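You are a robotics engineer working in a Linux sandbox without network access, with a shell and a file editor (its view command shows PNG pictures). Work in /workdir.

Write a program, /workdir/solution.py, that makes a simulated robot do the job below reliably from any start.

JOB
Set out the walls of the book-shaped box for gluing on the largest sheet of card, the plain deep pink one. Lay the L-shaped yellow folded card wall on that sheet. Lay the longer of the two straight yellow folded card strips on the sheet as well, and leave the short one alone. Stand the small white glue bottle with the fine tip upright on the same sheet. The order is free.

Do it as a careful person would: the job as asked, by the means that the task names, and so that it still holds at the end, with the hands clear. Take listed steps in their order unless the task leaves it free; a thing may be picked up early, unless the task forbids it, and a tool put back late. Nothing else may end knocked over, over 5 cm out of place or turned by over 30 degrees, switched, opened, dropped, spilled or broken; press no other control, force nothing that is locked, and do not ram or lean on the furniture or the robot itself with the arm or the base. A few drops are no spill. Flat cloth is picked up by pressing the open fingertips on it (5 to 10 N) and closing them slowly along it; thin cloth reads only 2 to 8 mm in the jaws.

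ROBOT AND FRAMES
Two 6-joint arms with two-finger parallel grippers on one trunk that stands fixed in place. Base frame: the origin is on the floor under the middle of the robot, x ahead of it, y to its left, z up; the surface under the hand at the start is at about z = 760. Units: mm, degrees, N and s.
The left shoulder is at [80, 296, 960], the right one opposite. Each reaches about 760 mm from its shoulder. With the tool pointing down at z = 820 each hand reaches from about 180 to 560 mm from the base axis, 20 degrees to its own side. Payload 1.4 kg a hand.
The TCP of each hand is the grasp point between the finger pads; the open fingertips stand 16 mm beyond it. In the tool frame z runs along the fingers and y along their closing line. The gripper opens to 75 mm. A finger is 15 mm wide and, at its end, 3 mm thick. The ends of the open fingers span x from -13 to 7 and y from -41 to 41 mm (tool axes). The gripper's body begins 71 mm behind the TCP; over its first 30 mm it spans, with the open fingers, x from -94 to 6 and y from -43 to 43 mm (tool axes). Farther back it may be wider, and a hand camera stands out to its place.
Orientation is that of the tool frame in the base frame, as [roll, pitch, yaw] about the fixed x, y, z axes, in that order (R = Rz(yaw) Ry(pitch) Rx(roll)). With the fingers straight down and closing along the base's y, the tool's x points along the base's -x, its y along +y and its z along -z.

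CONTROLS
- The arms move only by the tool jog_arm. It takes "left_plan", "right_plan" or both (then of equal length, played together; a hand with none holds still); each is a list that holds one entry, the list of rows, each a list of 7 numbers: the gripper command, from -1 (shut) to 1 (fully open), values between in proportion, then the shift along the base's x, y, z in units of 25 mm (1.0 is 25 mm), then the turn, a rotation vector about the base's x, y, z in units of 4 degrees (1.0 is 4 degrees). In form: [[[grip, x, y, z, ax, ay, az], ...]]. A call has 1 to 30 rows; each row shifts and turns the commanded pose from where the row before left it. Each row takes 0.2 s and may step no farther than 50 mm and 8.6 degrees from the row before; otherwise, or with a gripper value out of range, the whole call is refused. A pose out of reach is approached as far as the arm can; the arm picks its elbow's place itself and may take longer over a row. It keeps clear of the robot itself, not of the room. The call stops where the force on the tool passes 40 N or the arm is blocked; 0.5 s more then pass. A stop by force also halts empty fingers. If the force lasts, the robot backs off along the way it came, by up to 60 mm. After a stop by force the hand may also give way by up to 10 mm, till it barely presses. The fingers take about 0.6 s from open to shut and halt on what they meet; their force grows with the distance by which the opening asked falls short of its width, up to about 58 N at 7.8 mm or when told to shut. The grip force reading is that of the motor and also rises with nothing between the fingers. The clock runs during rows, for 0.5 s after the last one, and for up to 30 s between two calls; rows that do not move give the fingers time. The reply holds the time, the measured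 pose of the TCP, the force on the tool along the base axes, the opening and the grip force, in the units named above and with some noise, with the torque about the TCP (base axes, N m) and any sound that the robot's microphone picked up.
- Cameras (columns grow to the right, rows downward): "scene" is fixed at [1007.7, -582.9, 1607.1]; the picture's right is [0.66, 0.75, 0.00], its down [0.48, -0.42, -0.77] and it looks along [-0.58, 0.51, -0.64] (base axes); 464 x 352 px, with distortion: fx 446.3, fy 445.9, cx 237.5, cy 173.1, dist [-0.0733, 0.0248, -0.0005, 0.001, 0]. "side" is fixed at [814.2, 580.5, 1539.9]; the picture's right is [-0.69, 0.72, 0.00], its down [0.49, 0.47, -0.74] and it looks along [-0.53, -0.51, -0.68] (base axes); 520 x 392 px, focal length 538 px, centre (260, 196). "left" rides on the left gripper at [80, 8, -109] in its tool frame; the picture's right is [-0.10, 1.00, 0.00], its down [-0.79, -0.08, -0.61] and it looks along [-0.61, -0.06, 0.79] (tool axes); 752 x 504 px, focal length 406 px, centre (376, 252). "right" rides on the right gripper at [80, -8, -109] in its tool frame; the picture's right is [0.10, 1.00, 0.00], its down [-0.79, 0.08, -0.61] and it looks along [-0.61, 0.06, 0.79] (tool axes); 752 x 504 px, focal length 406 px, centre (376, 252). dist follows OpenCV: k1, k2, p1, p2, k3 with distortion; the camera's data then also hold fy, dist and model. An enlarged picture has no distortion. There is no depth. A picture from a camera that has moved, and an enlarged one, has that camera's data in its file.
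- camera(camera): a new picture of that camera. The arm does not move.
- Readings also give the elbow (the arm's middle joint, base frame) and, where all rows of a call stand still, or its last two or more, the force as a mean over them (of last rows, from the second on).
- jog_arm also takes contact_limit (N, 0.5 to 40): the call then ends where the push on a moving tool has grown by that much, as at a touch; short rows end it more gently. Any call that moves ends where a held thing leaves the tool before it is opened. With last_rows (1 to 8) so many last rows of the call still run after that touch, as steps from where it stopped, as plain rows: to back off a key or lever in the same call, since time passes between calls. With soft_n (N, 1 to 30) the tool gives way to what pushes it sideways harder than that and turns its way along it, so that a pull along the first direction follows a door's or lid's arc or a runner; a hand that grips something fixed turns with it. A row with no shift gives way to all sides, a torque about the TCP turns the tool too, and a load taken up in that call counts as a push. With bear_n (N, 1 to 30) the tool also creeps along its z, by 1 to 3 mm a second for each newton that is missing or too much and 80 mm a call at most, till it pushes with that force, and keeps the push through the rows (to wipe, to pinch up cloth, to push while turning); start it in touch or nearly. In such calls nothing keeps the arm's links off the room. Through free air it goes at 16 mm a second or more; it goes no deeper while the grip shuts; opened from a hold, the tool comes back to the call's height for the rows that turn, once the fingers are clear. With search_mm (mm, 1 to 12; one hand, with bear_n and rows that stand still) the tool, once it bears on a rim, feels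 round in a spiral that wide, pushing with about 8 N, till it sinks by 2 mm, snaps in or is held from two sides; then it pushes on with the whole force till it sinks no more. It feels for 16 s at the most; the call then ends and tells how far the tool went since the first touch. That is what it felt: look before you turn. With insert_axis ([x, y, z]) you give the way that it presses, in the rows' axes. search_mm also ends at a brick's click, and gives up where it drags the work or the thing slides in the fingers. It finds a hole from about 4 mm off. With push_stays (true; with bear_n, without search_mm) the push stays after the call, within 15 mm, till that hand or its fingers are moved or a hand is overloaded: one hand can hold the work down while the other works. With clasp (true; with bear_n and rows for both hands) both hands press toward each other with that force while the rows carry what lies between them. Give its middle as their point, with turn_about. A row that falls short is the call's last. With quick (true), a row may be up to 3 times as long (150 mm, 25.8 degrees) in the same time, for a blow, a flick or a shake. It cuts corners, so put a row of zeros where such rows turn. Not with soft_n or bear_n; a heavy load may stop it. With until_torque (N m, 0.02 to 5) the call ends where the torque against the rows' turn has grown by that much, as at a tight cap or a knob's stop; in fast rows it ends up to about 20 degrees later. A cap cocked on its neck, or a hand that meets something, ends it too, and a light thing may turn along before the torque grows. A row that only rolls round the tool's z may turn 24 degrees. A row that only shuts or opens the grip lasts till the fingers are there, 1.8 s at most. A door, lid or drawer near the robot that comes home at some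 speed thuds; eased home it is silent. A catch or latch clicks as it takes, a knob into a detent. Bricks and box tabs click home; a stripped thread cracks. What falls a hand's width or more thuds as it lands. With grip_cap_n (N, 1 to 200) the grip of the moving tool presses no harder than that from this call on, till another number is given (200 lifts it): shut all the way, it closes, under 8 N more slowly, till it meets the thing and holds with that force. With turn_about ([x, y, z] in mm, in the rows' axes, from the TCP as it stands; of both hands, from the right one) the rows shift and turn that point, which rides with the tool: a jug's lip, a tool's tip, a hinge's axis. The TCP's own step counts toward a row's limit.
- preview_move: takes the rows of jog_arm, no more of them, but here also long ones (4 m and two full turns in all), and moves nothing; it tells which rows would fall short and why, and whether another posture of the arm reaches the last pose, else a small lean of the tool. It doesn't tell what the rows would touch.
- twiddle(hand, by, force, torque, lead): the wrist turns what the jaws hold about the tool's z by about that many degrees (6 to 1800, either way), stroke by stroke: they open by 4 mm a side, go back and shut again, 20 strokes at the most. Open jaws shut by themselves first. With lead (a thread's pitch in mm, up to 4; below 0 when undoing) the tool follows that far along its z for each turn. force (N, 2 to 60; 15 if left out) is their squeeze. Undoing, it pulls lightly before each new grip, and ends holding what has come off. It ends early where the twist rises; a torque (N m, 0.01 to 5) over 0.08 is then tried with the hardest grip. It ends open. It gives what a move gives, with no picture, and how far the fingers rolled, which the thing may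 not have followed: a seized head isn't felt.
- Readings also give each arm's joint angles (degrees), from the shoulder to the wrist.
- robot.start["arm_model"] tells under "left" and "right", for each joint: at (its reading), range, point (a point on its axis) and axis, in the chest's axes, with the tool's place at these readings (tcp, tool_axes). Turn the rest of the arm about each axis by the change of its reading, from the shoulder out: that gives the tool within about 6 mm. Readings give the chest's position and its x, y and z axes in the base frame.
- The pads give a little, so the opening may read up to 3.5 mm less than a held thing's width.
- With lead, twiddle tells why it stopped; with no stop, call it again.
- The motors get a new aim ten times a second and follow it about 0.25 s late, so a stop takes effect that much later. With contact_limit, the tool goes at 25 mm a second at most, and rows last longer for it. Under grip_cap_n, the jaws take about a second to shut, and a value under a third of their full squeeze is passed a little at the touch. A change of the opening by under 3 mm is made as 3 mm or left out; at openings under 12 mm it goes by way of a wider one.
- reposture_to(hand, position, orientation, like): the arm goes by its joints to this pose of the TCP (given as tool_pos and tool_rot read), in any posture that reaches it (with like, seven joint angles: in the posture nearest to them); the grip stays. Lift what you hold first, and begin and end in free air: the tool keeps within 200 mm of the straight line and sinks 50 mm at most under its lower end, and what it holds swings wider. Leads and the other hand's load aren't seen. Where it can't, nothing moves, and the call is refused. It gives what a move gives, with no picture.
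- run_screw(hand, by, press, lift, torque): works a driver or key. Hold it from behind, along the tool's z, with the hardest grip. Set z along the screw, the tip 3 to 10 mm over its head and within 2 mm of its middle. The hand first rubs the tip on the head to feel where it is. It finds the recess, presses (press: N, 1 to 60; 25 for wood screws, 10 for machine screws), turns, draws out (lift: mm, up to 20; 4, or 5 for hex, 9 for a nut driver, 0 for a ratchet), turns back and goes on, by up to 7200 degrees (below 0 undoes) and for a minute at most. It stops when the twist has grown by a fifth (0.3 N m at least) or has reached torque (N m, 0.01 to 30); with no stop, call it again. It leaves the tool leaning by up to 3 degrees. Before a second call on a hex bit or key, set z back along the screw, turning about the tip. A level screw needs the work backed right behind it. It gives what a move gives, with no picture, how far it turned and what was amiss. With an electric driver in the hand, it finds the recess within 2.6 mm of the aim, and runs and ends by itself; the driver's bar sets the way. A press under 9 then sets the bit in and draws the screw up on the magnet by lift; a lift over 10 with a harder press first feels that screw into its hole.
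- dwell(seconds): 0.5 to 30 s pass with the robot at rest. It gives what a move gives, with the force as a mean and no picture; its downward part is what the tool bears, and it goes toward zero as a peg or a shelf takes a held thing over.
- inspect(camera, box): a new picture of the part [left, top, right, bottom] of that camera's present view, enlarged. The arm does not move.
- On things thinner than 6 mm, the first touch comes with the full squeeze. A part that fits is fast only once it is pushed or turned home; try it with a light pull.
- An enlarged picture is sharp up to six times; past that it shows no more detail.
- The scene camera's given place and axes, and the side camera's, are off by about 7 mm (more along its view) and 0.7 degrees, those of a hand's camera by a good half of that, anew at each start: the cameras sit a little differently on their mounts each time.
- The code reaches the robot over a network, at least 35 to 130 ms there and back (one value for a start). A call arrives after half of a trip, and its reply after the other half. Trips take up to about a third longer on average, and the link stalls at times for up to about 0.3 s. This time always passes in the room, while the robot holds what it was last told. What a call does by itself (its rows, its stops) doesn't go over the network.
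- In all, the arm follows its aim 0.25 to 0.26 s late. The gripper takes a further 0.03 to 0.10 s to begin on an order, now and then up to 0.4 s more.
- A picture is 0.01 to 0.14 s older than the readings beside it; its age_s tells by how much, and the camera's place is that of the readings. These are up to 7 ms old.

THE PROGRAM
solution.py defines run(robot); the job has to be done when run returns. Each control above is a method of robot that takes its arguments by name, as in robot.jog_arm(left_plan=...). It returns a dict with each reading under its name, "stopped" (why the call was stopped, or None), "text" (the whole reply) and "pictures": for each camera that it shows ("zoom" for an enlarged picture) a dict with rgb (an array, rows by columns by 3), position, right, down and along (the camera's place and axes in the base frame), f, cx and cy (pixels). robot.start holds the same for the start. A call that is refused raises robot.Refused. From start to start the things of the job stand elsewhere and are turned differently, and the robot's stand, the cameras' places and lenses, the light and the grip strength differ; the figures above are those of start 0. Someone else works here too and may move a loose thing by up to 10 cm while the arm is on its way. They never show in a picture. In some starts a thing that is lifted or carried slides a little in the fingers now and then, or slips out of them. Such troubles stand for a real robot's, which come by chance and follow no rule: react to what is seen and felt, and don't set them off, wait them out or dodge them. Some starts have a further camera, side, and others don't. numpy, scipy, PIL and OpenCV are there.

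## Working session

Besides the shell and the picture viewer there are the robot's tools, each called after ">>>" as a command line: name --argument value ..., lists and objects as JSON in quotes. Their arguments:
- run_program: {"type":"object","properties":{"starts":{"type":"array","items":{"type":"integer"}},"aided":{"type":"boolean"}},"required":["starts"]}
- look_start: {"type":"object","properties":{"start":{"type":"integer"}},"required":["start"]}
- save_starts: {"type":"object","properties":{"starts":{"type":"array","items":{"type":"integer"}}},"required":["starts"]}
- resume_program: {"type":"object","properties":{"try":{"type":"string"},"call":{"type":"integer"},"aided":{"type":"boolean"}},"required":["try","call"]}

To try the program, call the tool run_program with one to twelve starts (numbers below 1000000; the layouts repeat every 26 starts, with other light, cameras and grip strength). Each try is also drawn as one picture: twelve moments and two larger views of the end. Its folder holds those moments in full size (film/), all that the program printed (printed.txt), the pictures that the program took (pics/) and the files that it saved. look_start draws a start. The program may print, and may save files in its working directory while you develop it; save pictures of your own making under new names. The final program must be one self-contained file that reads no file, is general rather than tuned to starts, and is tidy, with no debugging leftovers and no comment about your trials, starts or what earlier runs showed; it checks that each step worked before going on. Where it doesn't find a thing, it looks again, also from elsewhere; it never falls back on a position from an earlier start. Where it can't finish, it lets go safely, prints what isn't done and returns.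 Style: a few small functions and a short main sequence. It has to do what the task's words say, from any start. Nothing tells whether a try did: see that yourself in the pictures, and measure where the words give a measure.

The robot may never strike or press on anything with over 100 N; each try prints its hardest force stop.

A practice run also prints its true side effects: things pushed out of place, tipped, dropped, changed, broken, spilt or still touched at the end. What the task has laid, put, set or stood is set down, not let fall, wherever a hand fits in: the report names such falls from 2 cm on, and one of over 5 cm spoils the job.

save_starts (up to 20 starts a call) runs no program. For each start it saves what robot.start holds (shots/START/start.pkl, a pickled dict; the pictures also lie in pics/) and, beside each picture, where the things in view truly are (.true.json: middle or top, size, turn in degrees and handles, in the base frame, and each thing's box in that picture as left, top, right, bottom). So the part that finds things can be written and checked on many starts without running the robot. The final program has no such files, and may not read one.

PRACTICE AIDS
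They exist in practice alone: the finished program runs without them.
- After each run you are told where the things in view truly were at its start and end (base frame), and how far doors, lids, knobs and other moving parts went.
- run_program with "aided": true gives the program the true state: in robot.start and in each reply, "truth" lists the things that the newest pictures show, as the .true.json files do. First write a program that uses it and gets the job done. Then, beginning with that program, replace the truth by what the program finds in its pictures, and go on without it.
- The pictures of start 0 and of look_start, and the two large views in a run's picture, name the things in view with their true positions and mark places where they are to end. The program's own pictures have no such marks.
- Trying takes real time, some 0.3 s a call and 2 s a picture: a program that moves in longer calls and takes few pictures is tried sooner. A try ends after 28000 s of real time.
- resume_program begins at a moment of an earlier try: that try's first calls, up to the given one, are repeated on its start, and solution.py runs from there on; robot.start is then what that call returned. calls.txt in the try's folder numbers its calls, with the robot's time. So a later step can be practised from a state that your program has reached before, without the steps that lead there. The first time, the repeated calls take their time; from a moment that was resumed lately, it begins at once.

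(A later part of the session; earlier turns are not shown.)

View /workdir/v/a.png

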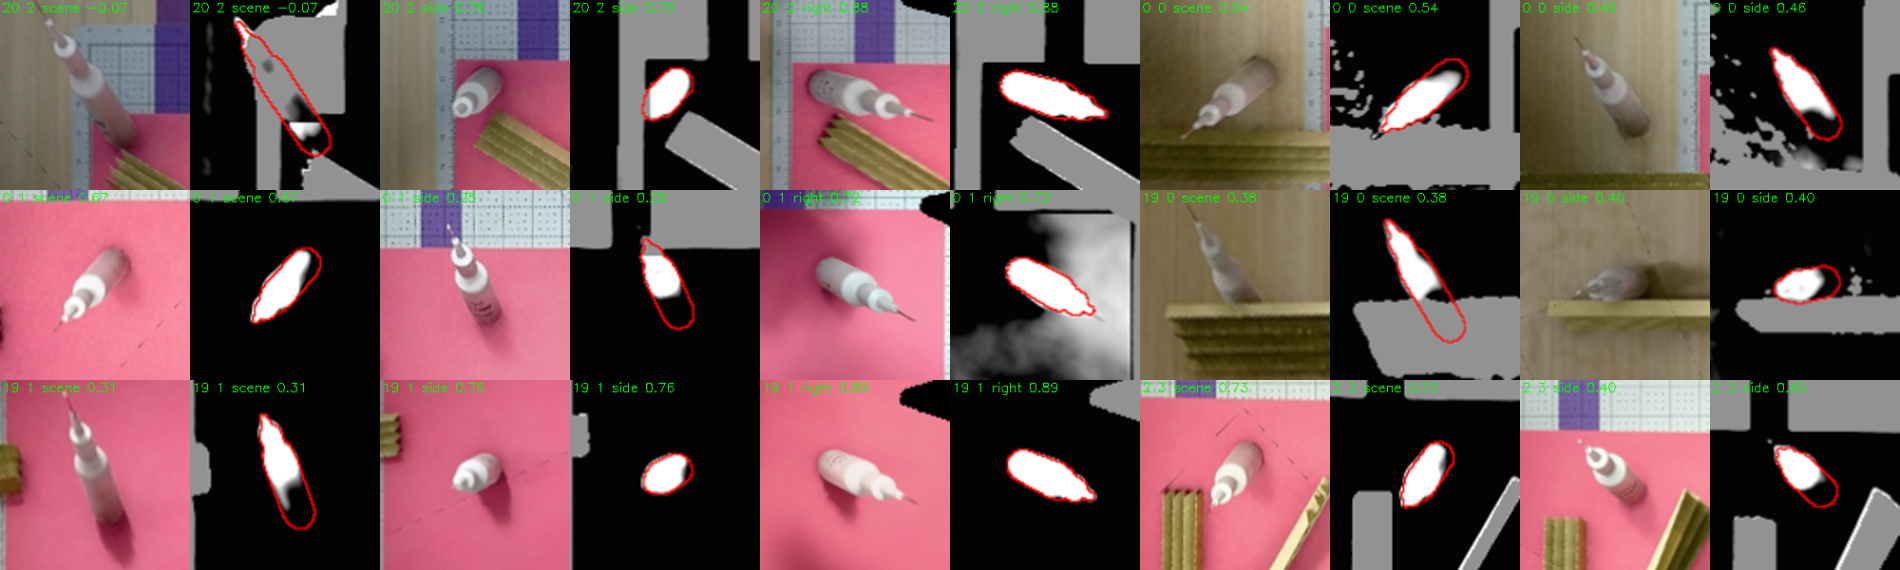

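```bash
cd /workdir && ls && cat build.sh && wc -l src/*.py && cat src/0_head.py src/1_shapes.py src/2_arm.py
```

```text
aided.py
build.sh
core.py
crop.py
dev.py
exp1.py
kin.py
logs.py
mont.py
pics
rs.py
runs
shadow.py
shots
showlog.py
solution.py
src
start0
summ.py
t.py
t2.py
tfind.py
tile.py
tplan.py
truth.py
tshots.py
tsurv.py
v
#!/bin/sh
cd /workdir; cat src/[0-9]_*.py > core.py; cat core.py "$@" > solution.py
   76 src/0_head.py
   64 src/1_shapes.py
  165 src/2_arm.py
  272 src/3_view.py
  232 src/4_find.py
  213 src/5_plan.py
   82 src/6_act.py
   27 src/7_main.py
 1131 total
"""Set out the L-shaped wall, the long strip and the glue bottle on the pink sheet.

Both arms are first calibrated on the edges of the sheet. Then, thing by thing, the desk is
surveyed, a grasp and a spot are planned, and the thing is moved and looked at again.
Units are mm and degrees. A thing's pose is (x, y, yaw); a hand's pose is (x, y, z, heading,
pitch): the fingers lean by pitch toward the heading and close across it.
"""
from collections import namedtuple
from contextlib import suppress
from copy import copy
from itertools import combinations, permutations, product
from operator import itemgetter

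import cv2
import numpy as np
from scipy.optimize import least_squares
from scipy.spatial.transform import Rotation

TABLE = 760.0
SHEET_Z = 762.0
SHEET_HALF = np.array([105.0, 148.5])
UP = np.array([0.0, 0.0, 1.0])
OPEN = 75.0
FINGERTIP = 16.0
TRAVEL_Z = 885.0
ROUNDS = 14

first = itemgetter(0)


class Trouble(Exception):
    """A step did not work, and the things have to be looked at anew."""


# ---------------------------------------------------------------- geometry

def wrap(angle, period=360.0):
    return (angle + period / 2) % period - period / 2


def unit(yaw):
    a = np.radians(yaw)
    return np.stack([np.cos(a), np.sin(a), 0 * a], -1)


def turn(vector):
    return cv2.Rodrigues(np.radians(vector))[0]


def placed(points, pose):
    """Points of a thing's own frame in the base frame; poses and points broadcast."""
    pose = np.asarray(pose, float)
    c, s = np.cos(np.radians(pose[..., 2])), np.sin(np.radians(pose[..., 2]))
    x, y = points[..., 0], points[..., 1]
    rest = [points[..., i] for i in range(2, points.shape[-1])]
    return np.stack(np.broadcast_arrays(pose[..., 0] + c * x - s * y, pose[..., 1] + s * x + c * y, *rest), -1)


def relative(points, pose):
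    """The inverse of placed, for one pose."""
    shift = np.zeros(points.shape[-1])
    shift[:2] = pose[:2]
    return placed(points - shift, (0, 0, -pose[2]))


def frame(hand):
    """Place and axes of the tool for hand poses."""
    heading, pitch = hand[..., 3], np.radians(hand[..., 4])[..., None]
    ahead, c, s = unit(heading), np.cos(pitch), np.sin(pitch)
    return hand[..., :3], np.stack([-c * ahead - s * UP, unit(heading + 90.0), s * ahead - c * UP], -1)


def box(xs, ys, zs):
    return np.array(list(product(xs, ys, zs)), float)


# ---------------------------------------------------------------- the things

# parts: convex pieces that make the outline. posts: upright cylinders (x, y, height, radius) that
# fill the thing. grasps: (x, y, z, heading). turns: yaws under which it looks the same.
# opening: of the jaws before and after the grasp. held: least and most width in the jaws.
Shape = namedtuple("Shape", "name colour parts posts grasps turns opening held squeeze")
Thing = namedtuple("Thing", "shape pose")


def apart(things, left_out):
    return [thing for thing in things if not any(thing is other for other in left_out)]


def posts(start, end, count):
    return np.linspace(np.array(start, float), np.array(end, float), count)


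def wall_shape():
    long_leg = np.vstack([box((-64, -53), [89], (0, 18)), box((-64, -53), [-89], (0, 51))])
    short_leg = np.vstack([box([-64], (78, 89), (0, 18)), box([64], (78, 89), (0, 47))])
    filled = np.vstack([posts((-58, 83, 21, 9), (-58, -84, 56, 9), 12), posts((-43, 83, 25, 9), (59, 83, 50, 9), 8)])
    grasps = [(-58.5, 90 - s, 4, h) for s in (45, 65, 85, 105) for h in (90, -90)]
    grasps += [(s - 65, 83.5, 4, h) for s in (45, 65) for h in (0, 180)]
    return Shape("L-shaped wall", "card", [long_leg, short_leg], filled, np.array(grasps, float), [0], 40, (6, 20), 6)


def strip_shape(lean):
    """The pleated strip, lying flat or leaning on something by one of its long sides."""
    section = placed(box((-17, 17), (-6, 6), [0]), (0, 0, lean))[:, :2]
    section[:, 1] -= section[:, 1].min()
    body = np.array([(x, y, z) for x in (-85, 85) for y, z in section])
    height = section[:, 1].max() + 1
    filled = np.vstack([posts((-80, -11, 13, 8), (80, -11, 13, 8), 12), posts((-80, 11, height, 8), (80, 11, height, 8), 12)])
    grasps = np.array([(s, 0, 2.5, h) for s in range(-60, 61, 15) for h in ((0, 180) if lean else (0,))], float)
    return Shape("long strip", "card", [body], filled, grasps, [0] if lean else [0, 180], 62, (0.4, 26), 6)


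def short_strip_shape():
    filled = np.vstack([posts((-48, y, 12, 11), (48, y, 12, 11), 6) for y in (-19, 0, 19)])
    return STRIP._replace(name="short strip", parts=[box((-56, 56), (-28, 28), (0, 9))], posts=filled)


def bottle_shape():
    def ring(radius, z):
        return unit(np.arange(0.0, 360.0, 22.5)) * radius + z * UP
    profile = [[(12, 0), (13, 2), (13, 40), (12, 45), (8, 49)], [(8, 48), (8, 59)], [(4, 59), (2, 71)]]
    parts = [np.vstack([ring(*point) for point in piece]) for piece in profile]
    filled = np.array([(0, 0, 47, 14), (0, 0, 61, 9), (0, 0, 83, 4)], float)
    return Shape("glue bottle", "white", parts, filled, np.array([(0, 0, 17, 0)], float),
                 list(range(0, 360, 15)), 56, (20, 31), 10)


def fallen_bottle_shape():
    """The bottle on its side, with its tip along x."""
    parts = [part[:, [2, 1, 0]] + (-25, 0, 13) for part in BOTTLE.parts]
    filled = np.vstack([posts((-14, 0, 27, 14), (12, 0, 27, 14), 3), [(28, 0, 22, 9), (42, 0, 17, 5), (53, 0, 15, 4)]])
    return BOTTLE._replace(parts=parts, posts=filled, grasps=np.array([(0, 0, 3, 0), (0, 0, 3, 180)], float), turns=[0])


WALL, STRIP, LEANING_STRIP, BOTTLE = wall_shape(), strip_shape(0), strip_shape(52), bottle_shape()
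SHORT_STRIP, FALLEN_BOTTLE = short_strip_shape(), fallen_bottle_shape()
WAYS_TO_LIE = [[WALL], [STRIP, LEANING_STRIP], [BOTTLE, FALLEN_BOTTLE]]


# ---------------------------------------------------------------- the arms

class Kinematics:
    """Closed-form joint angles of one arm, with the sizes from the robot's own model."""

    def __init__(self, model, chest):
        point, tcp = np.array(model["point"]) + chest, np.array(model["tcp"]) + chest
        axes = np.array(model["tool_axes"]).T
        self.base = np.array([*point[0][:2], point[1][2]])
        self.offset = np.linalg.norm(point[1] - self.base)
        wrist = point[6] + axes[:, 2] * ((point[5] - point[6]) @ axes[:, 2])
        self.wrist = (wrist - tcp) @ axes
        self.links = [np.linalg.norm(v) for v in (point[3] - point[1], point[4] - point[3], wrist - point[4])]
        used = [0, 1, 3, 4, 5, 6]
        angles, _, pivots, _ = self.solve(tcp, axes)
        self.sign = np.sign((np.array(model["axis"])[used] * pivots).sum(1))
        self.zero = np.array(model["at"])[used] - self.sign * angles
        self.range = np.array(model["range"])[used]

    def solve(self, place, axes):
        """Angles, points and axes of the six joints, and the reach that is left over."""
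        upper, fore, last = self.links
        wrist, z = place + axes @ self.wrist, axes[..., 2]
        rel = wrist - self.base
        yaw = np.arctan2(rel[..., 1], rel[..., 0])
        out, side = unit(np.degrees(yaw)), unit(np.degrees(yaw) + 90.0)

        def along(angle):
            return out * np.sin(angle)[..., None] + UP * np.cos(angle)[..., None]

        tip = np.arctan2((z * out).sum(-1), z[..., 2])
        r, h = (rel * out).sum(-1) - self.offset - last * np.sin(tip), rel[..., 2] - last * np.cos(tip)
        span = np.hypot(r, h)
        lift = np.arctan2(r, h) - np.arccos(np.clip((upper**2 + span**2 - fore**2) / (2 * upper * span), -1, 1))
        bend = np.arccos(np.clip((span**2 - upper**2 - fore**2) / (2 * upper * fore), -1, 1))
        swing = np.arcsin(np.clip((z * side).sum(-1), -1, 1))
        pivot = along(tip - np.pi / 2)
        roll = np.arctan2(-(pivot * axes[..., 1]).sum(-1), (pivot * axes[..., 0]).sum(-1))
        angles = np.degrees(np.stack([yaw, lift, bend, tip - lift - bend, swing, roll], -1))
        shoulder = self.base + self.offset * out
        points = [self.base, shoulder, shoulder + upper * along(lift), wrist - last * along(tip), wrist, wrist]
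        return angles, points, [UP, side, side, side, pivot, z], upper + fore - span

    def room(self, hand):
        """How far hand poses are from the arm's limits; below zero they are not to be used."""
        angles, _, _, slack = self.solve(*frame(hand))
        middle = self.range.mean(1)
        beyond = np.abs(wrap(self.sign * angles + self.zero - middle)) - (self.range[:, 1] - middle)
        return np.minimum(-beyond.max(-1) - 10.0, slack - 12.0)

    def path(self, start, end, fractions):
        """Hand poses between two others, sweeping round the arm's base."""
        def polar(hand):
            x, y = hand[..., 0] - self.base[0], hand[..., 1] - self.base[1]
            bearing = np.degrees(np.arctan2(y, x))
            return np.stack([np.hypot(x, y), bearing, hand[..., 2], wrap(hand[..., 3] - bearing), hand[..., 4]], -1)
        a, b = polar(start)[..., None, :], polar(end)[..., None, :]
        radius, bearing, z, heading, pitch = np.moveaxis(a + (b - a) * fractions[:, None], -1, 0)
        x, y, _ = np.moveaxis(self.base + radius[..., None] * unit(bearing), -1, 0)
        return np.stack([x, y, z, heading + bearing, pitch], -1)


def bent(place, axes, points, pivots, offsets):
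    """The tool's place and axes for six offsets of the joints and three of the arm's base."""
    for point, pivot, offset in zip(points[::-1], pivots[::-1], offsets[5::-1]):
        rotation = turn(pivot * offset)
        place, axes = point + rotation @ (place - point), rotation @ axes
    return place + offsets[6:], axes


class Arm:
    """Moves one hand to true poses, allowing for the calibrated joint offsets."""

    def __init__(self, rig, side):
        self.rig, self.side = rig, side
        self.kin = Kinematics(rig.reply["arm_model"][side], np.array(rig.reply["chest position"]))
        self.outward = np.sign(self.kin.base[1])
        self.offsets = np.zeros(9)
        self.opening = OPEN

    @property
    def width(self):
        return self.rig.reply[self.side + "_width"]

    def reading(self):
        angles = self.rig.reply[self.side + "_tool_rot"]
        axes = Rotation.from_euler("xyz", angles, degrees=True).as_matrix()
        return np.array(self.rig.reply[self.side + "_tool_pos"]), axes

    def calibrate(self, angles, error):
        """Takes the joints' offsets, and the error that remains in the middle of the workspace."""
        middle = frame(np.array([350.0, 200 * self.outward, 850, 0, 0]))
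        self.offsets = np.append(angles, np.zeros(3))
        self.offsets[6:] = middle[0] + error - self.true_frame(middle)[0]

    def true_frame(self, reading=None):
        reading = reading or self.reading()
        return bent(*reading, *self.kin.solve(*reading)[1:3], self.offsets)

    def hand(self):
        place, axes = self.true_frame()
        heading = np.degrees(np.arctan2(-axes[0, 1], axes[1, 1]))
        return np.array([*place, heading, np.degrees(np.arctan2(-axes[2, 0], -axes[2, 2]))])

    def reading_for(self, hand):
        place, axes = want = frame(hand)
        for _ in range(3):
            got = self.true_frame((place, axes))
            place, axes = place + want[0] - got[0], want[1] @ got[1].T @ axes
        return place, axes

    def jog(self, rows, **options):
        """Plays rows of (shift, turn); tells why they were stopped, if they were."""
        grip = 2 * self.opening / OPEN - 1
        rows = [[grip, *(np.array(row[:3]) / 25), *(np.array(row[3:]) / 4)] for row in rows]
        for at in range(0, len(rows), 30):
            plan = {self.side + "_plan": [np.round(rows[at:at + 30], 4).tolist()]}
            self.rig.reply = self.rig.robot.jog_arm(**plan, **options)
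            if self.rig.reply["stopped"]:
                return self.rig.reply["stopped"]
        return None

    def move(self, target, step=30.0):
        """Goes to a pose, starting and stopping gently, at about step mm a row."""
        start = self.hand()
        coarse = self.kin.path(start, target, np.linspace(0, 1, 9))
        change = np.abs(np.diff(coarse, axis=0))
        length = max(np.linalg.norm(change[:, :3], axis=1).sum(), 6 * np.hypot(*change[:, 3:].sum(0)))
        count = int(length / step) + 1 + 2 * (length > step)
        speed = np.minimum(np.minimum(np.arange(count), np.arange(count)[::-1]) + 1, 3)
        poses = self.kin.path(start, target, np.cumsum(speed) / speed.sum())
        frames = [self.reading()] + [self.reading_for(pose) for pose in poses]
        rows = [[*(q - p), *Rotation.from_matrix(b @ a.T).as_rotvec(degrees=True)]
                for (p, a), (q, b) in zip(frames, frames[1:])]
        stopped = self.jog(rows)
        if stopped:
            raise Trouble(f"the {self.side} hand was stopped: {stopped}")

    def reach(self, target, step=30.0, tolerance=1.5):
        """Goes to a pose and takes up what the soft joints leave short."""
        for _ in range(4):
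            self.move(target, step)
            if np.linalg.norm(self.hand()[:3] - target[:3]) < tolerance:
                break

    def grip(self, opening, rows=1, **options):
        """Changes the opening, in as many steps as there are rows."""
        openings = np.linspace(self.width, opening, rows + 1)[1:].clip(0, OPEN)
        plan = [[2 * value / OPEN - 1, 0, 0, 0, 0, 0, 0] for value in [*openings, opening]]
        self.opening = opening
        self.rig.reply = self.rig.robot.jog_arm(**{self.side + "_plan": [plan]}, **options)

    def rise(self, z, step=30.0):
        hand = self.hand()
        if hand[2] < z - 5:
            self.move(np.array([*hand[:2], z, *hand[3:]]), step)

    def park(self):
        """Swings out to the side, clear of the desk's things and of the cameras' view."""
        target = np.array([*(self.kin.base + 215 * unit(80 * self.outward))[:2], 970, 80 * self.outward, 10])
        if np.linalg.norm(self.hand()[:3] - target[:3]) > 30:
            self.rise(TRAVEL_Z)
            self.move(target, 38.0)
```

```bash
cd /workdir && cat src/3_view.py src/4_find.py
```

```text
# ---------------------------------------------------------------- pictures

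class View:
    """A picture, the pose of its camera, and what the robot itself hides in it."""

    def __init__(self, camera, picture, arm=None):
        self.camera, self.f = camera, picture["f"]
        self.tool = arm and arm.reading()
        self.joints = arm and arm.kin.solve(*self.tool)[1:3]
        self.centre = np.array([picture["cx"], picture["cy"]])
        self.given = np.array(picture["position"]), np.array([picture[k] for k in ("right", "down", "along")]).T
        self.eye, self.axes = self.given
        self.rgb = np.ascontiguousarray(picture["rgb"])
        if "dist" in picture:
            lens = np.array([[self.f, 0, picture["cx"]], [0, picture.get("fy", self.f), picture["cy"]], [0, 0, 1]])
            self.rgb = cv2.undistort(self.rgb, lens, np.array(picture["dist"], float))
        self.size = np.array(self.rgb.shape[1::-1])
        self.open = np.ones(self.rgb.shape[:2], np.uint8)
        self.smooth = cv2.GaussianBlur(self.rgb.astype(np.float32), (0, 0), 1.2)
        r, g, b = cv2.split(self.smooth)
        self.hue = np.degrees(np.arctan2(np.sqrt(3) * (g - b), 2 * r - g - b))
        self.value = self.smooth.max(-1)
        self.saturation = (self.value - self.smooth.min(-1)) / (self.value + 3)

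    def aim(self, mount, offsets=None):
        """Corrects the camera's pose for its seat on the mount and for the joint offsets."""
        eye, axes = self.given
        self.eye, self.axes = eye + axes @ mount[:3], axes @ turn(mount[3:])
        if self.joints:
            self.eye, self.axes = bent(self.eye, self.axes, *self.joints, offsets)

    def project(self, points):
        local = (points - self.eye) @ self.axes
        return self.centre + self.f * local[..., :2] / np.maximum(local[..., 2:], 5.0)

    def ground(self, pixels, z=TABLE):
        """Where the rays through pixels meet the level z."""
        flat = (pixels - self.centre) / self.f
        rays = flat @ self.axes[:, :2].T + self.axes[:, 2]
        return self.eye + rays * ((z - self.eye[2]) / np.minimum(rays[..., 2:], -0.02))

    def hide(self, points, margin):
        """Marks the outline of a convex piece of the robot as hidden."""
        ahead = points[(points - self.eye) @ self.axes[:, 2] > 20]
        if len(ahead) > 2:
            hull = cv2.convexHull(self.project(ahead).clip(-5000, 5000).astype(np.int32))
            cv2.fillConvexPoly(self.open, hull, 0)
            cv2.polylines(self.open, [hull], True, 0, margin)


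def hand_pieces(width):
    """Convex pieces of the gripper in the tool frame."""
    inner = width / 2
    finger = np.vstack([box((-13, 6), (inner, inner + 3), [FINGERTIP]), box([6], [inner + 18], [-45]),
                        box((-94, 6), (inner, inner + 22), [-64])])
    return [finger, finger * (1, -1, 1), box((-94, 6), (-60, 60), (-62, -100))]


def arm_pieces(arm):
    """Convex pieces round the links of an arm, in the base frame."""
    place, axes = arm.true_frame()
    _, shoulder, elbow, fore, wrist, _ = arm.kin.solve(place, axes)[1]
    ball = np.vstack([np.eye(3), -np.eye(3), box((-1, 1), (-1, 1), (-1, 1)) / np.sqrt(3)])
    palm, lens = place + axes @ (-44, 0, -100), place + axes @ (84, 0, -114)
    links = [(shoulder - 80 * UP, shoulder, 60), (shoulder, elbow, 55), (elbow, fore, 70), (fore, wrist, 85),
             (wrist, palm, 45), (palm, lens, 25)]
    return [np.vstack([a + radius * ball, b + radius * ball]) for a, b, radius in links]


PLATFORM = box((-100, 185), (-435, 435), (800, 880))


class Rig:
    """The robot with its latest readings and its calibration."""

    def __init__(self, robot):
        self.robot, self.reply = robot, robot.start
        self.arms = {side: Arm(self, side) for side in ("right", "left")}
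        self.mounts = {camera: np.zeros(6) for camera in robot.start["pictures"]}
        self.first = {camera: self.view(camera, picture) for camera, picture in robot.start["pictures"].items()}
        self.fixed = [camera for camera in self.first if camera not in self.arms]

    def view(self, camera, picture):
        own = self.arms.get(camera)
        view = View(camera, picture, own)
        self.aim(view)
        view.hide(PLATFORM, 1)
        for arm in self.arms.values():
            place, axes = arm.true_frame()
            for piece in hand_pieces(arm.width):
                view.hide(place + piece @ axes.T, 8 if self.mounts[camera].any() or not own else 36)
            for piece in [] if arm is own else arm_pieces(arm):
                view.hide(piece, 1)
        return view

    def aim(self, view):
        view.aim(self.mounts[view.camera], self.arms[view.camera].offsets if view.joints else None)

    def look(self, camera):
        return self.view(camera, self.robot.camera(camera=camera)["pictures"][camera])

    def zoom(self, camera, points):
        """An enlarged picture of a fixed camera that takes in these points, if it can see any."""
        whole = self.first[camera]
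        self.aim(whole)
        pixels = whole.project(points)
        low, high = pixels.min(0).clip(0, whole.size), pixels.max(0).clip(0, whole.size)
        if (high - low).min() < 25:
            return None
        reply = self.robot.inspect(camera=camera, box=[int(v) for v in (*low, *high)])
        return self.view(camera, reply["pictures"]["zoom"])


def vantage(arm, point, swing, pitch, distance):
    """A hand pose from which the hand's camera sees a point above the fingertips, or None."""
    bearing = np.degrees(np.arctan2(*(point - arm.kin.base)[1::-1]))
    options = []
    for lean, back, aside in product(np.arange(-5.0, 41, 5), (1.0, 0.85, 0.7), (1.0, 0.6, 0.3, 0.0)):
        hand = np.array([0, 0, 0, bearing + swing * aside, lean])
        hand[:3] = point - frame(hand)[1] @ ((80, 0, -109) + distance * back * np.array([-0.42, 0, 0.91]))
        if hand[2] > TRAVEL_Z - 15 and arm.kin.room(hand) > 3 and self_clearance(hand) > 15:
            options.append((abs(lean - pitch) + 60 * (1 - back) + 30 * (1 - aside), list(hand)))
    return np.array(min(options)[1]) if options else None


def travel(rig, arm, hand):
    """Brings a hand to a pose high above the things, with the other arm out of the way."""
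    for other in rig.arms.values():
        if other is not arm:
            other.park()
    arm.rise(TRAVEL_Z)
    arm.move(hand, 36.0)


def look_from(rig, arm, hand):
    arm.opening = OPEN
    travel(rig, arm, hand)
    return rig.look(arm.side)


# ---------------------------------------------------------------- the sheet and the calibration

def sheet_mask(view):
    """The largest deep pink patch on the desk."""
    pink = (view.hue > -45) & (view.hue < 12) & (view.saturation > 0.2) & (view.value > 25) & (view.open > 0)
    nearby = cv2.dilate(view.saturation * pink, np.ones((7, 7)))
    pink = cv2.morphologyEx((pink & (view.saturation > 0.55 * nearby)).astype(np.uint8), cv2.MORPH_OPEN, np.ones((5, 5)))
    count, labels, stats, middles = cv2.connectedComponentsWithStats(pink)
    spots = view.ground(middles[1:], SHEET_Z)
    areas = stats[1:, cv2.CC_STAT_AREA] * (np.hypot(spots[:, 0], spots[:, 1]) < 900)
    if count < 2 or areas.max() < 400:
        return np.zeros_like(pink)
    main = np.argmax(areas)
    same = (areas > 0.08 * areas[main]) & (np.linalg.norm(spots - spots[main], axis=1) < 230)
    same &= np.array([view.saturation[labels == i + 1].mean() if same[i] else 0 for i in range(count - 1)]) \
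        > 0.7 * view.saturation[labels == main + 1].mean()
    return np.isin(labels, np.flatnonzero(same) + 1).astype(np.uint8)


def sheet_edge(view):
    """Pixels on the sheet's outline, leaving out where the robot or the picture's rim cuts it."""
    outline = cv2.morphologyEx(sheet_mask(view), cv2.MORPH_GRADIENT, np.ones((3, 3)))
    free = cv2.erode(view.open, np.ones((9, 9)), borderValue=0)
    pixels = np.argwhere(outline & free)[:, ::-1].astype(float)
    return pixels[np.random.default_rng(0).permutation(len(pixels))[:250]]


def beyond_edge(points, sheet):
    return (np.abs(relative(points, sheet)[..., :2]) - SHEET_HALF).max(-1)


def fit_sheet(views):
    """The sheet's pose from its outline in the pictures, or None."""
    points = np.vstack([view.ground(sheet_edge(view), SHEET_Z) for view in views])
    if len(points) < 100:
        return None
    middle, size, yaw = cv2.minAreaRect(points[:, :2].astype(np.float32))
    fits = []
    for quarter, corner in product((0, 1), product((-1, 1), repeat=2)):
        spare = SHEET_HALF - np.roll(size, quarter) / 2
        guess = [*placed(spare * corner, (*middle, yaw + 90 * quarter)), yaw + 90 * quarter]
        guess = least_squares(lambda pose: beyond_edge(points, pose), guess, loss="cauchy", f_scale=8).x
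        fits.append(least_squares(lambda pose: beyond_edge(points, pose), guess, loss="cauchy", f_scale=2))
    best = min(fits, key=lambda fit: fit.cost)
    return np.array([*best.x[:2], wrap(best.x[2], 180)]) if np.median(np.abs(best.fun)) < 12 else None


def fingertips(views):
    """Pixels of the two open fingertips: the tops of what stays dark in all of a hand's pictures."""
    light = np.median([view.value for view in views], axis=0) / 2 + np.max([view.value for view in views], axis=0) / 2
    tips = []
    for left in (215, 435):
        patch = light[165:255, left:left + 100]
        dark = patch < (np.percentile(patch, 3) + np.median(patch)) / 2
        _, labels = cv2.connectedComponents(dark.astype(np.uint8))
        rows, columns = np.nonzero((labels == labels[-1, np.argmin(patch[-1])]) & dark)
        if len(rows) < 200:
            return None
        tips.append((left + columns[rows <= rows.min() + 2].mean(), 165 + rows.min()))
    return np.array(tips)


def adjust(rig, views, sheet):
    """Fits the arms' offsets, the cameras' seats and the sheet's pose to the sheet's outline."""
    cameras, arms = list(rig.mounts), list(rig.arms.values())
    edges = [sheet_edge(view) for view in views]
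    seen = {side: fingertips([view for view in views if view.camera == side] + [rig.first[side]]) for side in rig.arms}
    spread = [[25, 25, 3]] + [[0.7, 0.7, 0.7, 3, 3, 3, 6, 6, 5]] * len(arms)
    spread += [[3, 3, 4, 0.35, 0.35, 0.35] if camera in rig.arms else [5, 5, 9, 0.6, 0.6, 0.6] for camera in cameras]
    spread = np.concatenate(spread)

    def edge_errors(scaled):
        shift, offsets, mounts = np.split(scaled * spread, [3, 3 + 9 * len(arms)])
        for arm, values in zip(arms, offsets.reshape(-1, 9)):
            arm.calibrate(values[:6], values[6:])
        rig.mounts = dict(zip(cameras, mounts.reshape(-1, 6)))
        for view in views:
            rig.aim(view)
        return [beyond_edge(view.ground(edge, SHEET_Z), sheet + shift) for view, edge in zip(views, edges)]

    def misfit(scaled, softness):
        errors = np.concatenate(edge_errors(scaled))
        errors = [np.sign(errors) * softness * np.sqrt(np.log1p((errors / softness) ** 2)) / 5]
        for side, pixels in seen.items():
            if pixels is not None:
                view = rig.first[side]
                rig.aim(view)
                place, axes = rig.arms[side].true_frame(view.tool)
                tips = view.project(place + box([3.5], (-39, 39), [FINGERTIP]) @ axes.T)
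                errors.append(np.tanh((tips - pixels).ravel() / 30) * 20)
        return np.concatenate([*errors, scaled])

    scaled = np.zeros(len(spread))
    for softness in (20, 5, 2):
        scaled = least_squares(misfit, scaled, args=(softness,), max_nfev=15).x
    off = [np.median(np.abs(errors)) for errors in edge_errors(scaled) if len(errors)]
    return sheet + (scaled * spread)[:3], np.array(off)


def sheet_corners(sheet, rim):
    return placed(box(*[(-half - rim, half + rim) for half in SHEET_HALF], [SHEET_Z]), sheet)


def rough_sheet(rig):
    """The sheet's pose as the cameras give it before they are calibrated."""
    for arm in rig.arms.values():
        arm.park()
    sheet = fit_sheet([rig.look(camera) for camera in rig.fixed])
    for point in LOOKOUTS[::-1]:
        view = look_at(rig, point, 0) if sheet is None else None
        sheet = fit_sheet([view]) if view else sheet
    if sheet is None:
        raise Trouble("the pink sheet is not to be seen")
    return sheet


def calibrate(rig):
    """Lets all cameras look at the sheet, the hands' from several sides, and makes them agree."""
    for _ in range(3):
        sheet = rough_sheet(rig)
        views = [rig.zoom(camera, sheet_corners(sheet, 40)) for camera in rig.fixed]
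        for arm in rig.arms.values():
            for swing, pitch, distance in ((45, 5, 370), (0, 30, 330), (-30, 15, 350), (15, 0, 280)):
                hand = vantage(arm, np.array([*sheet[:2], SHEET_Z]), swing * arm.outward, pitch, distance)
                if hand is not None:
                    views.append(look_from(rig, arm, hand))
        sheet, misfits = adjust(rig, list(filter(None, views)), sheet)
        if misfits.max() < 3:
            break
    return sheet


# ---------------------------------------------------------------- finding the things

CELL = 1.5
DESK_X, DESK_Y = np.arange(140.0, 900.0, CELL), np.arange(-560.0, 760.0, CELL)
DESK = np.stack(np.broadcast_arrays(DESK_X, DESK_Y[:, None], TABLE), -1).astype(np.float32)
COARSE = 3
LOOKOUTS = [(330, 50), (330, -270), (330, 370), (620, 50), (620, -270), (620, 370)]

Scene = namedtuple("Scene", "sheet things maps")


def ramp(value, low, high):
    return np.clip((value - low) / (high - low), 0, 1)


def disc(diameter):
    cells = int(diameter / CELL) | 1
    return cv2.getStructuringElement(cv2.MORPH_ELLIPSE, (cells, cells))


def broad(mask, width):
    """The parts of a mask that are at least this wide, and a narrow rim round them."""
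    core = cv2.distanceTransform(np.uint8(mask), cv2.DIST_L2, 5) * CELL > width / 2
    return cv2.distanceTransform(np.uint8(~core), cv2.DIST_L2, 5) * CELL < width / 2 + 5


def background(values, seen, window):
    """The median of a tint round each cell."""
    values = np.where(seen, values, np.median(values[seen]) if seen.any() else 0)
    small = cv2.medianBlur(np.uint8(255 * ramp(values[::4, ::4], -1, 1.55)), int(window / CELL / 4) | 1)
    return cv2.resize(np.float32(small), values.shape[::-1]) / 100 - 1


def colour_evidence(colour, seen, beyond):
    """How much each cell looks like the yellow card and like the white bottle, from -1 to 1.

    Light and shade move the wood along one curve of redness over yellowness; the card is greener
    than that curve, and the bottle is paler than the wood or the sheet round it.
    """
    logs = np.log(cv2.GaussianBlur(colour, (0, 0), 0.7) + 1)
    tint = logs[..., :2] - logs[..., 1:]
    red, yellow = cv2.split(tint)
    depth = 1 - np.exp(-yellow)
    green = 0.62 * depth - 0.33 * depth**2 - red
    wood = seen & (beyond > 25) & (yellow > 0.12) & (yellow < 0.9) & (red > 0.03) & (red < 0.35)
    green -= np.median(green[wood]) if wood.any() else 0
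    card = ramp(green, 0.012, 0.04) * ramp(yellow, 0.2, 0.3)
    card_on_sheet = np.maximum(ramp(yellow, 0.2, 0.32), ramp(green, -0.03, 0.02) * ramp(yellow, 0.08, 0.18))
    card = np.where(beyond < 12, card_on_sheet, card * ~broad((card > 0.3) | ~seen, 95))

    behind = np.stack([background(channel, seen, 75) for channel in (red, yellow)], -1)
    strength = np.linalg.norm(behind, axis=-1)
    pale = ramp(np.linalg.norm(tint, axis=-1) - 0.3 * strength, 0.36, 0.22)
    white = pale * ramp((tint * behind).sum(-1) / np.maximum(strength, 0.1) ** 2, 0.85, 0.5)
    foreign = (beyond > 0) & ((yellow < 0.08) | (np.abs(green) > 0.035) & (yellow < 0.25) | (red > 0.4))
    unclear = broad(foreign | ~seen, 40) | (np.abs(beyond - 10) < 14)
    white = np.where(unclear, pale - 1, 2 * white - 1)
    if (seen & (beyond < -4)).any():
        white_on_sheet = ramp(red / max(np.percentile(red[seen & (beyond < -4)], 75), 0.3), 0.7, 0.45)
        white = np.where(beyond < -4, 2 * white_on_sheet - 1, white)
    white *= (card < 0.3) | (white > 0) & (beyond > 12)
    seen = seen & (colour.max(-1) > 14)
    card = np.maximum(2 * card - 1, ramp(yellow, 0.7, 1.2) - 1)
    return {"card": np.float32(card * seen), "white": np.float32(white * seen)}


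class Map:
    """The pictures from one place, cast on the desk, as evidence for the things' colours."""

    def __init__(self, views, sheet, weight=1.0):
        self.eye, self.weight = views[0].eye, weight
        colour, seen = np.ones(DESK.shape, np.float32), np.zeros(DESK.shape[:2], bool)
        for view in views:
            pixels = view.project(DESK).astype(np.float32)
            inside = cv2.remap(view.open, pixels, None, cv2.INTER_NEAREST) > 0
            colour[inside] = cv2.remap(view.smooth, pixels, None, cv2.INTER_LINEAR, None, cv2.BORDER_REPLICATE)[inside]
            seen |= inside
        seen &= np.linalg.norm(DESK[..., :2] - self.eye[:2], axis=-1) < 2.8 * (self.eye[2] - TABLE)
        self.evidence = colour_evidence(colour, seen, beyond_edge(DESK, sheet))

    def cells(self, points):
        """Where points, with z above the desk, show on the map."""
        scale = (self.eye[2] - TABLE) / np.maximum(self.eye[2] - TABLE - points[..., 2:], 30)
        return (self.eye[:2] + (points[..., :2] - self.eye[:2]) * scale - DESK[0, 0, :2]) / CELL

    def level(self, colour, z):
        """A coarse map of the evidence for points at a height above the desk."""
        origin, step = self.cells(np.array([[*DESK[0, 0, :2], z], [*DESK[COARSE, COARSE, :2], z]]))
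        matrix = np.column_stack([np.diag(step - origin), origin])
        smooth = cv2.GaussianBlur(np.maximum(self.evidence[colour], self.evidence[colour] / 2), (0, 0), 2)
        return cv2.warpAffine(smooth, matrix, DESK[::COARSE, ::COARSE].shape[1::-1], flags=cv2.WARP_INVERSE_MAP | cv2.INTER_LINEAR)

    def outline(self, thing):
        """A window of the map round a thing, the thing's silhouette in it, and the silhouette's area."""
        hulls = [cv2.convexHull(self.cells(placed(part, thing.pose)).astype(np.float32))[:, 0] for part in thing.shape.parts]
        low, high = np.vstack(hulls).min(0).astype(int) - 10, np.vstack(hulls).max(0).astype(int) + 10
        low = low.clip(0, np.array(DESK.shape[1::-1]) - 2)
        high = high.clip(low + 1, DESK.shape[1::-1])
        mask = np.zeros((high - low)[::-1], np.uint8)
        for hull in hulls:
            cv2.fillConvexPoly(mask, np.int32(16 * (hull - low)), 1, shift=4)
        return np.s_[low[1]:high[1], low[0]:high[0]], mask, max(mask.sum(), sum(map(cv2.contourArea, hulls)) / 1.2)

    def match(self, thing):
        """The evidence for a thing (1 at best), and how much of the thing the map can tell about."""
        window, mask, area = self.outline(thing)
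        evidence = self.evidence[thing.shape.colour][window]
        inside, ring = evidence[mask > 0], evidence[cv2.dilate(mask, disc(16)) > mask]
        score = np.maximum(inside, inside / 2).sum() - 1.2 * np.maximum(ring, 0).sum()
        return score / area, np.abs(inside).sum() / area

    def without(self, things, colour):
        """The map for one colour, with what the things of that colour cover left open."""
        rest = copy(self)
        rest.evidence = {colour: self.evidence[colour].copy()}
        for thing in things:
            if thing.shape.colour == colour:
                window, mask, _ = self.outline(thing)
                rest.evidence[colour][window][cv2.dilate(mask, disc(6)) > 0] = -0.1
        return rest


def match(maps, thing):
    return np.average([chart.match(thing) for chart in maps], axis=0, weights=[chart.weight for chart in maps])


def likely_poses(maps, shape, count):
    """The best few poses from a search over the whole desk."""
    points = [(x, y, z) for x, y, height, _ in shape.posts for z in range(6, min(int(height), 55), 12)]
    points = np.unique(points, axis=0)
    levels = {z: np.pad(sum(chart.level(shape.colour, z) for chart in maps), 32) for z in set(points[:, 2])}
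    rows, columns = DESK[::COARSE, ::COARSE].shape[:2]
    yaws = np.arange(0, 360 / len(shape.turns), 7.5) if len(shape.turns) < 3 else [0.0]
    scores = np.zeros((len(yaws), rows, columns), np.float32)
    for score, yaw in zip(scores, yaws):
        for x, y, z in placed(points, (0, 0, yaw)):
            column, row = (32 + round(v / CELL / COARSE) for v in (x, y))
            score += levels[z][row:row + rows, column:column + columns]
    scores[:, :, DESK_X[::COARSE] > 760] = -np.inf
    poses = []
    for _ in range(count):
        k, row, column = np.unravel_index(np.argmax(scores), scores.shape)
        poses.append(np.array([DESK_X[column * COARSE], DESK_Y[row * COARSE], yaws[k]]))
        similar = np.abs(wrap(np.array(yaws) - yaws[k], 360 / len(shape.turns))) < 25
        scores[similar, max(row - 8, 0):row + 9, max(column - 8, 0):column + 9] = -np.inf
    return poses


def refined(maps, thing, steps=(6, 3, 1.5, 0.75)):
    """The pose nearby that matches the maps best, and its match."""
    directions = np.array([(1, 0, 0), (0, 1, 0), (0, 0, 0.7), (1, 0, 0.7), (1, 0, -0.7), (0, 1, 0.7), (0, 1, -0.7)])
    directions = directions[:2] if len(thing.shape.turns) > 2 else directions
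    best = match(maps, thing)[0]
    for step in steps:
        for _ in range(4):
            before = best
            for direction in np.vstack([directions, -directions]):
                trial = thing._replace(pose=thing.pose + placed(step * direction, (0, 0, thing.pose[2])))
                score = match(maps, trial)[0]
                if score > best:
                    best, thing = score, trial
            if best == before:
                break
    return best, thing


def best_fit(maps, shapes, known):
    """The best match, beside the known things, for a thing that has one of these shapes."""
    maps, fits = [chart.without(known, shapes[0].colour) for chart in maps], []
    for shape in shapes:
        rough = max((refined(maps, Thing(shape, pose), (6, 3)) for pose in likely_poses(maps, shape, 5)), key=first)
        score, thing = refined(maps, rough[1], (1.5, 0.75))
        fits.append((score - 0.1 * abs(score) * (shape is not shapes[0]), thing))
    return max(fits, key=first)[1]


def is_sure(maps, thing, known, places=2):
    """Whether a thing is seen from several places, and not gainsaid from others."""
    scores, told = np.array([chart.without(known, thing.shape.colour).match(thing) for chart in maps]).T
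    return (scores > 0.2).sum() >= places and scores.sum() > 0.36 * max(told.sum(), 0.9 * places)


def find(maps):
    """The things that are sure, and guesses for the rest.

    The short strip is sought too, so that it is neither taken for the long one nor touched.
    """
    sure, doubtful = [], []
    for shapes in WAYS_TO_LIE:
        guess = best_fit(maps, shapes + [SHORT_STRIP] * (STRIP is shapes[0]), sure)
        if guess.shape is SHORT_STRIP:
            sure += [guess] * int(is_sure(maps, guess, sure, 1))
            guess = best_fit(maps, shapes, sure)
        (sure if is_sure(maps, guess, sure) else doubtful).append(guess)
    if not doubtful and len(sure) == len(WAYS_TO_LIE):
        guess = best_fit(maps, [SHORT_STRIP], sure)
        sure += [guess] * int(is_sure(maps, guess, sure, 1))
    return sure, doubtful


def look_at(rig, point, swing):
    """A picture of a point on the desk from the nearer hand that can get one, or None."""
    for arm in sorted(rig.arms.values(), key=lambda arm: -arm.outward * point[1]):
        hand = vantage(arm, np.array([*point[:2], TABLE]), swing * arm.outward, 8, 330)
        if hand is not None:
            return look_from(rig, arm, hand)
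    return None


def survey(rig, sheet):
    """Finds the sheet and the things: from the fixed cameras, then from the hands till all are sure."""
    for arm in rig.arms.values():
        arm.park()
    tiles = [box((x - 165, x + 165), (y - 180, y + 180), (TABLE, TABLE + 60)) for x, y in LOOKOUTS]
    views = [list(filter(None, (rig.zoom(camera, tile) for tile in tiles))) for camera in rig.fixed]
    seen = fit_sheet(sum(views, []))
    sheet = sheet if seen is None else seen
    maps = [Map(group, sheet) for group in views]
    lookouts, visited = list(LOOKOUTS), []
    for swing in (0, 30, -25) * 4:
        things, doubtful = find(maps)
        hints = [guess.pose for guess in doubtful if max(chart.match(guess)[0] for chart in maps) > 0.1]
        hints = [pose for pose in hints if sum(np.hypot(*(pose - old)[:2]) < 50 for old in visited) < 2]
        if not doubtful or not hints + lookouts:
            break
        visited.append(hints[0] if hints else np.array([*lookouts.pop(0), 0]))
        view = look_at(rig, visited[-1], swing)
        if view:
            maps.append(Map([view], sheet))
    return Scene(sheet, things, maps)
```

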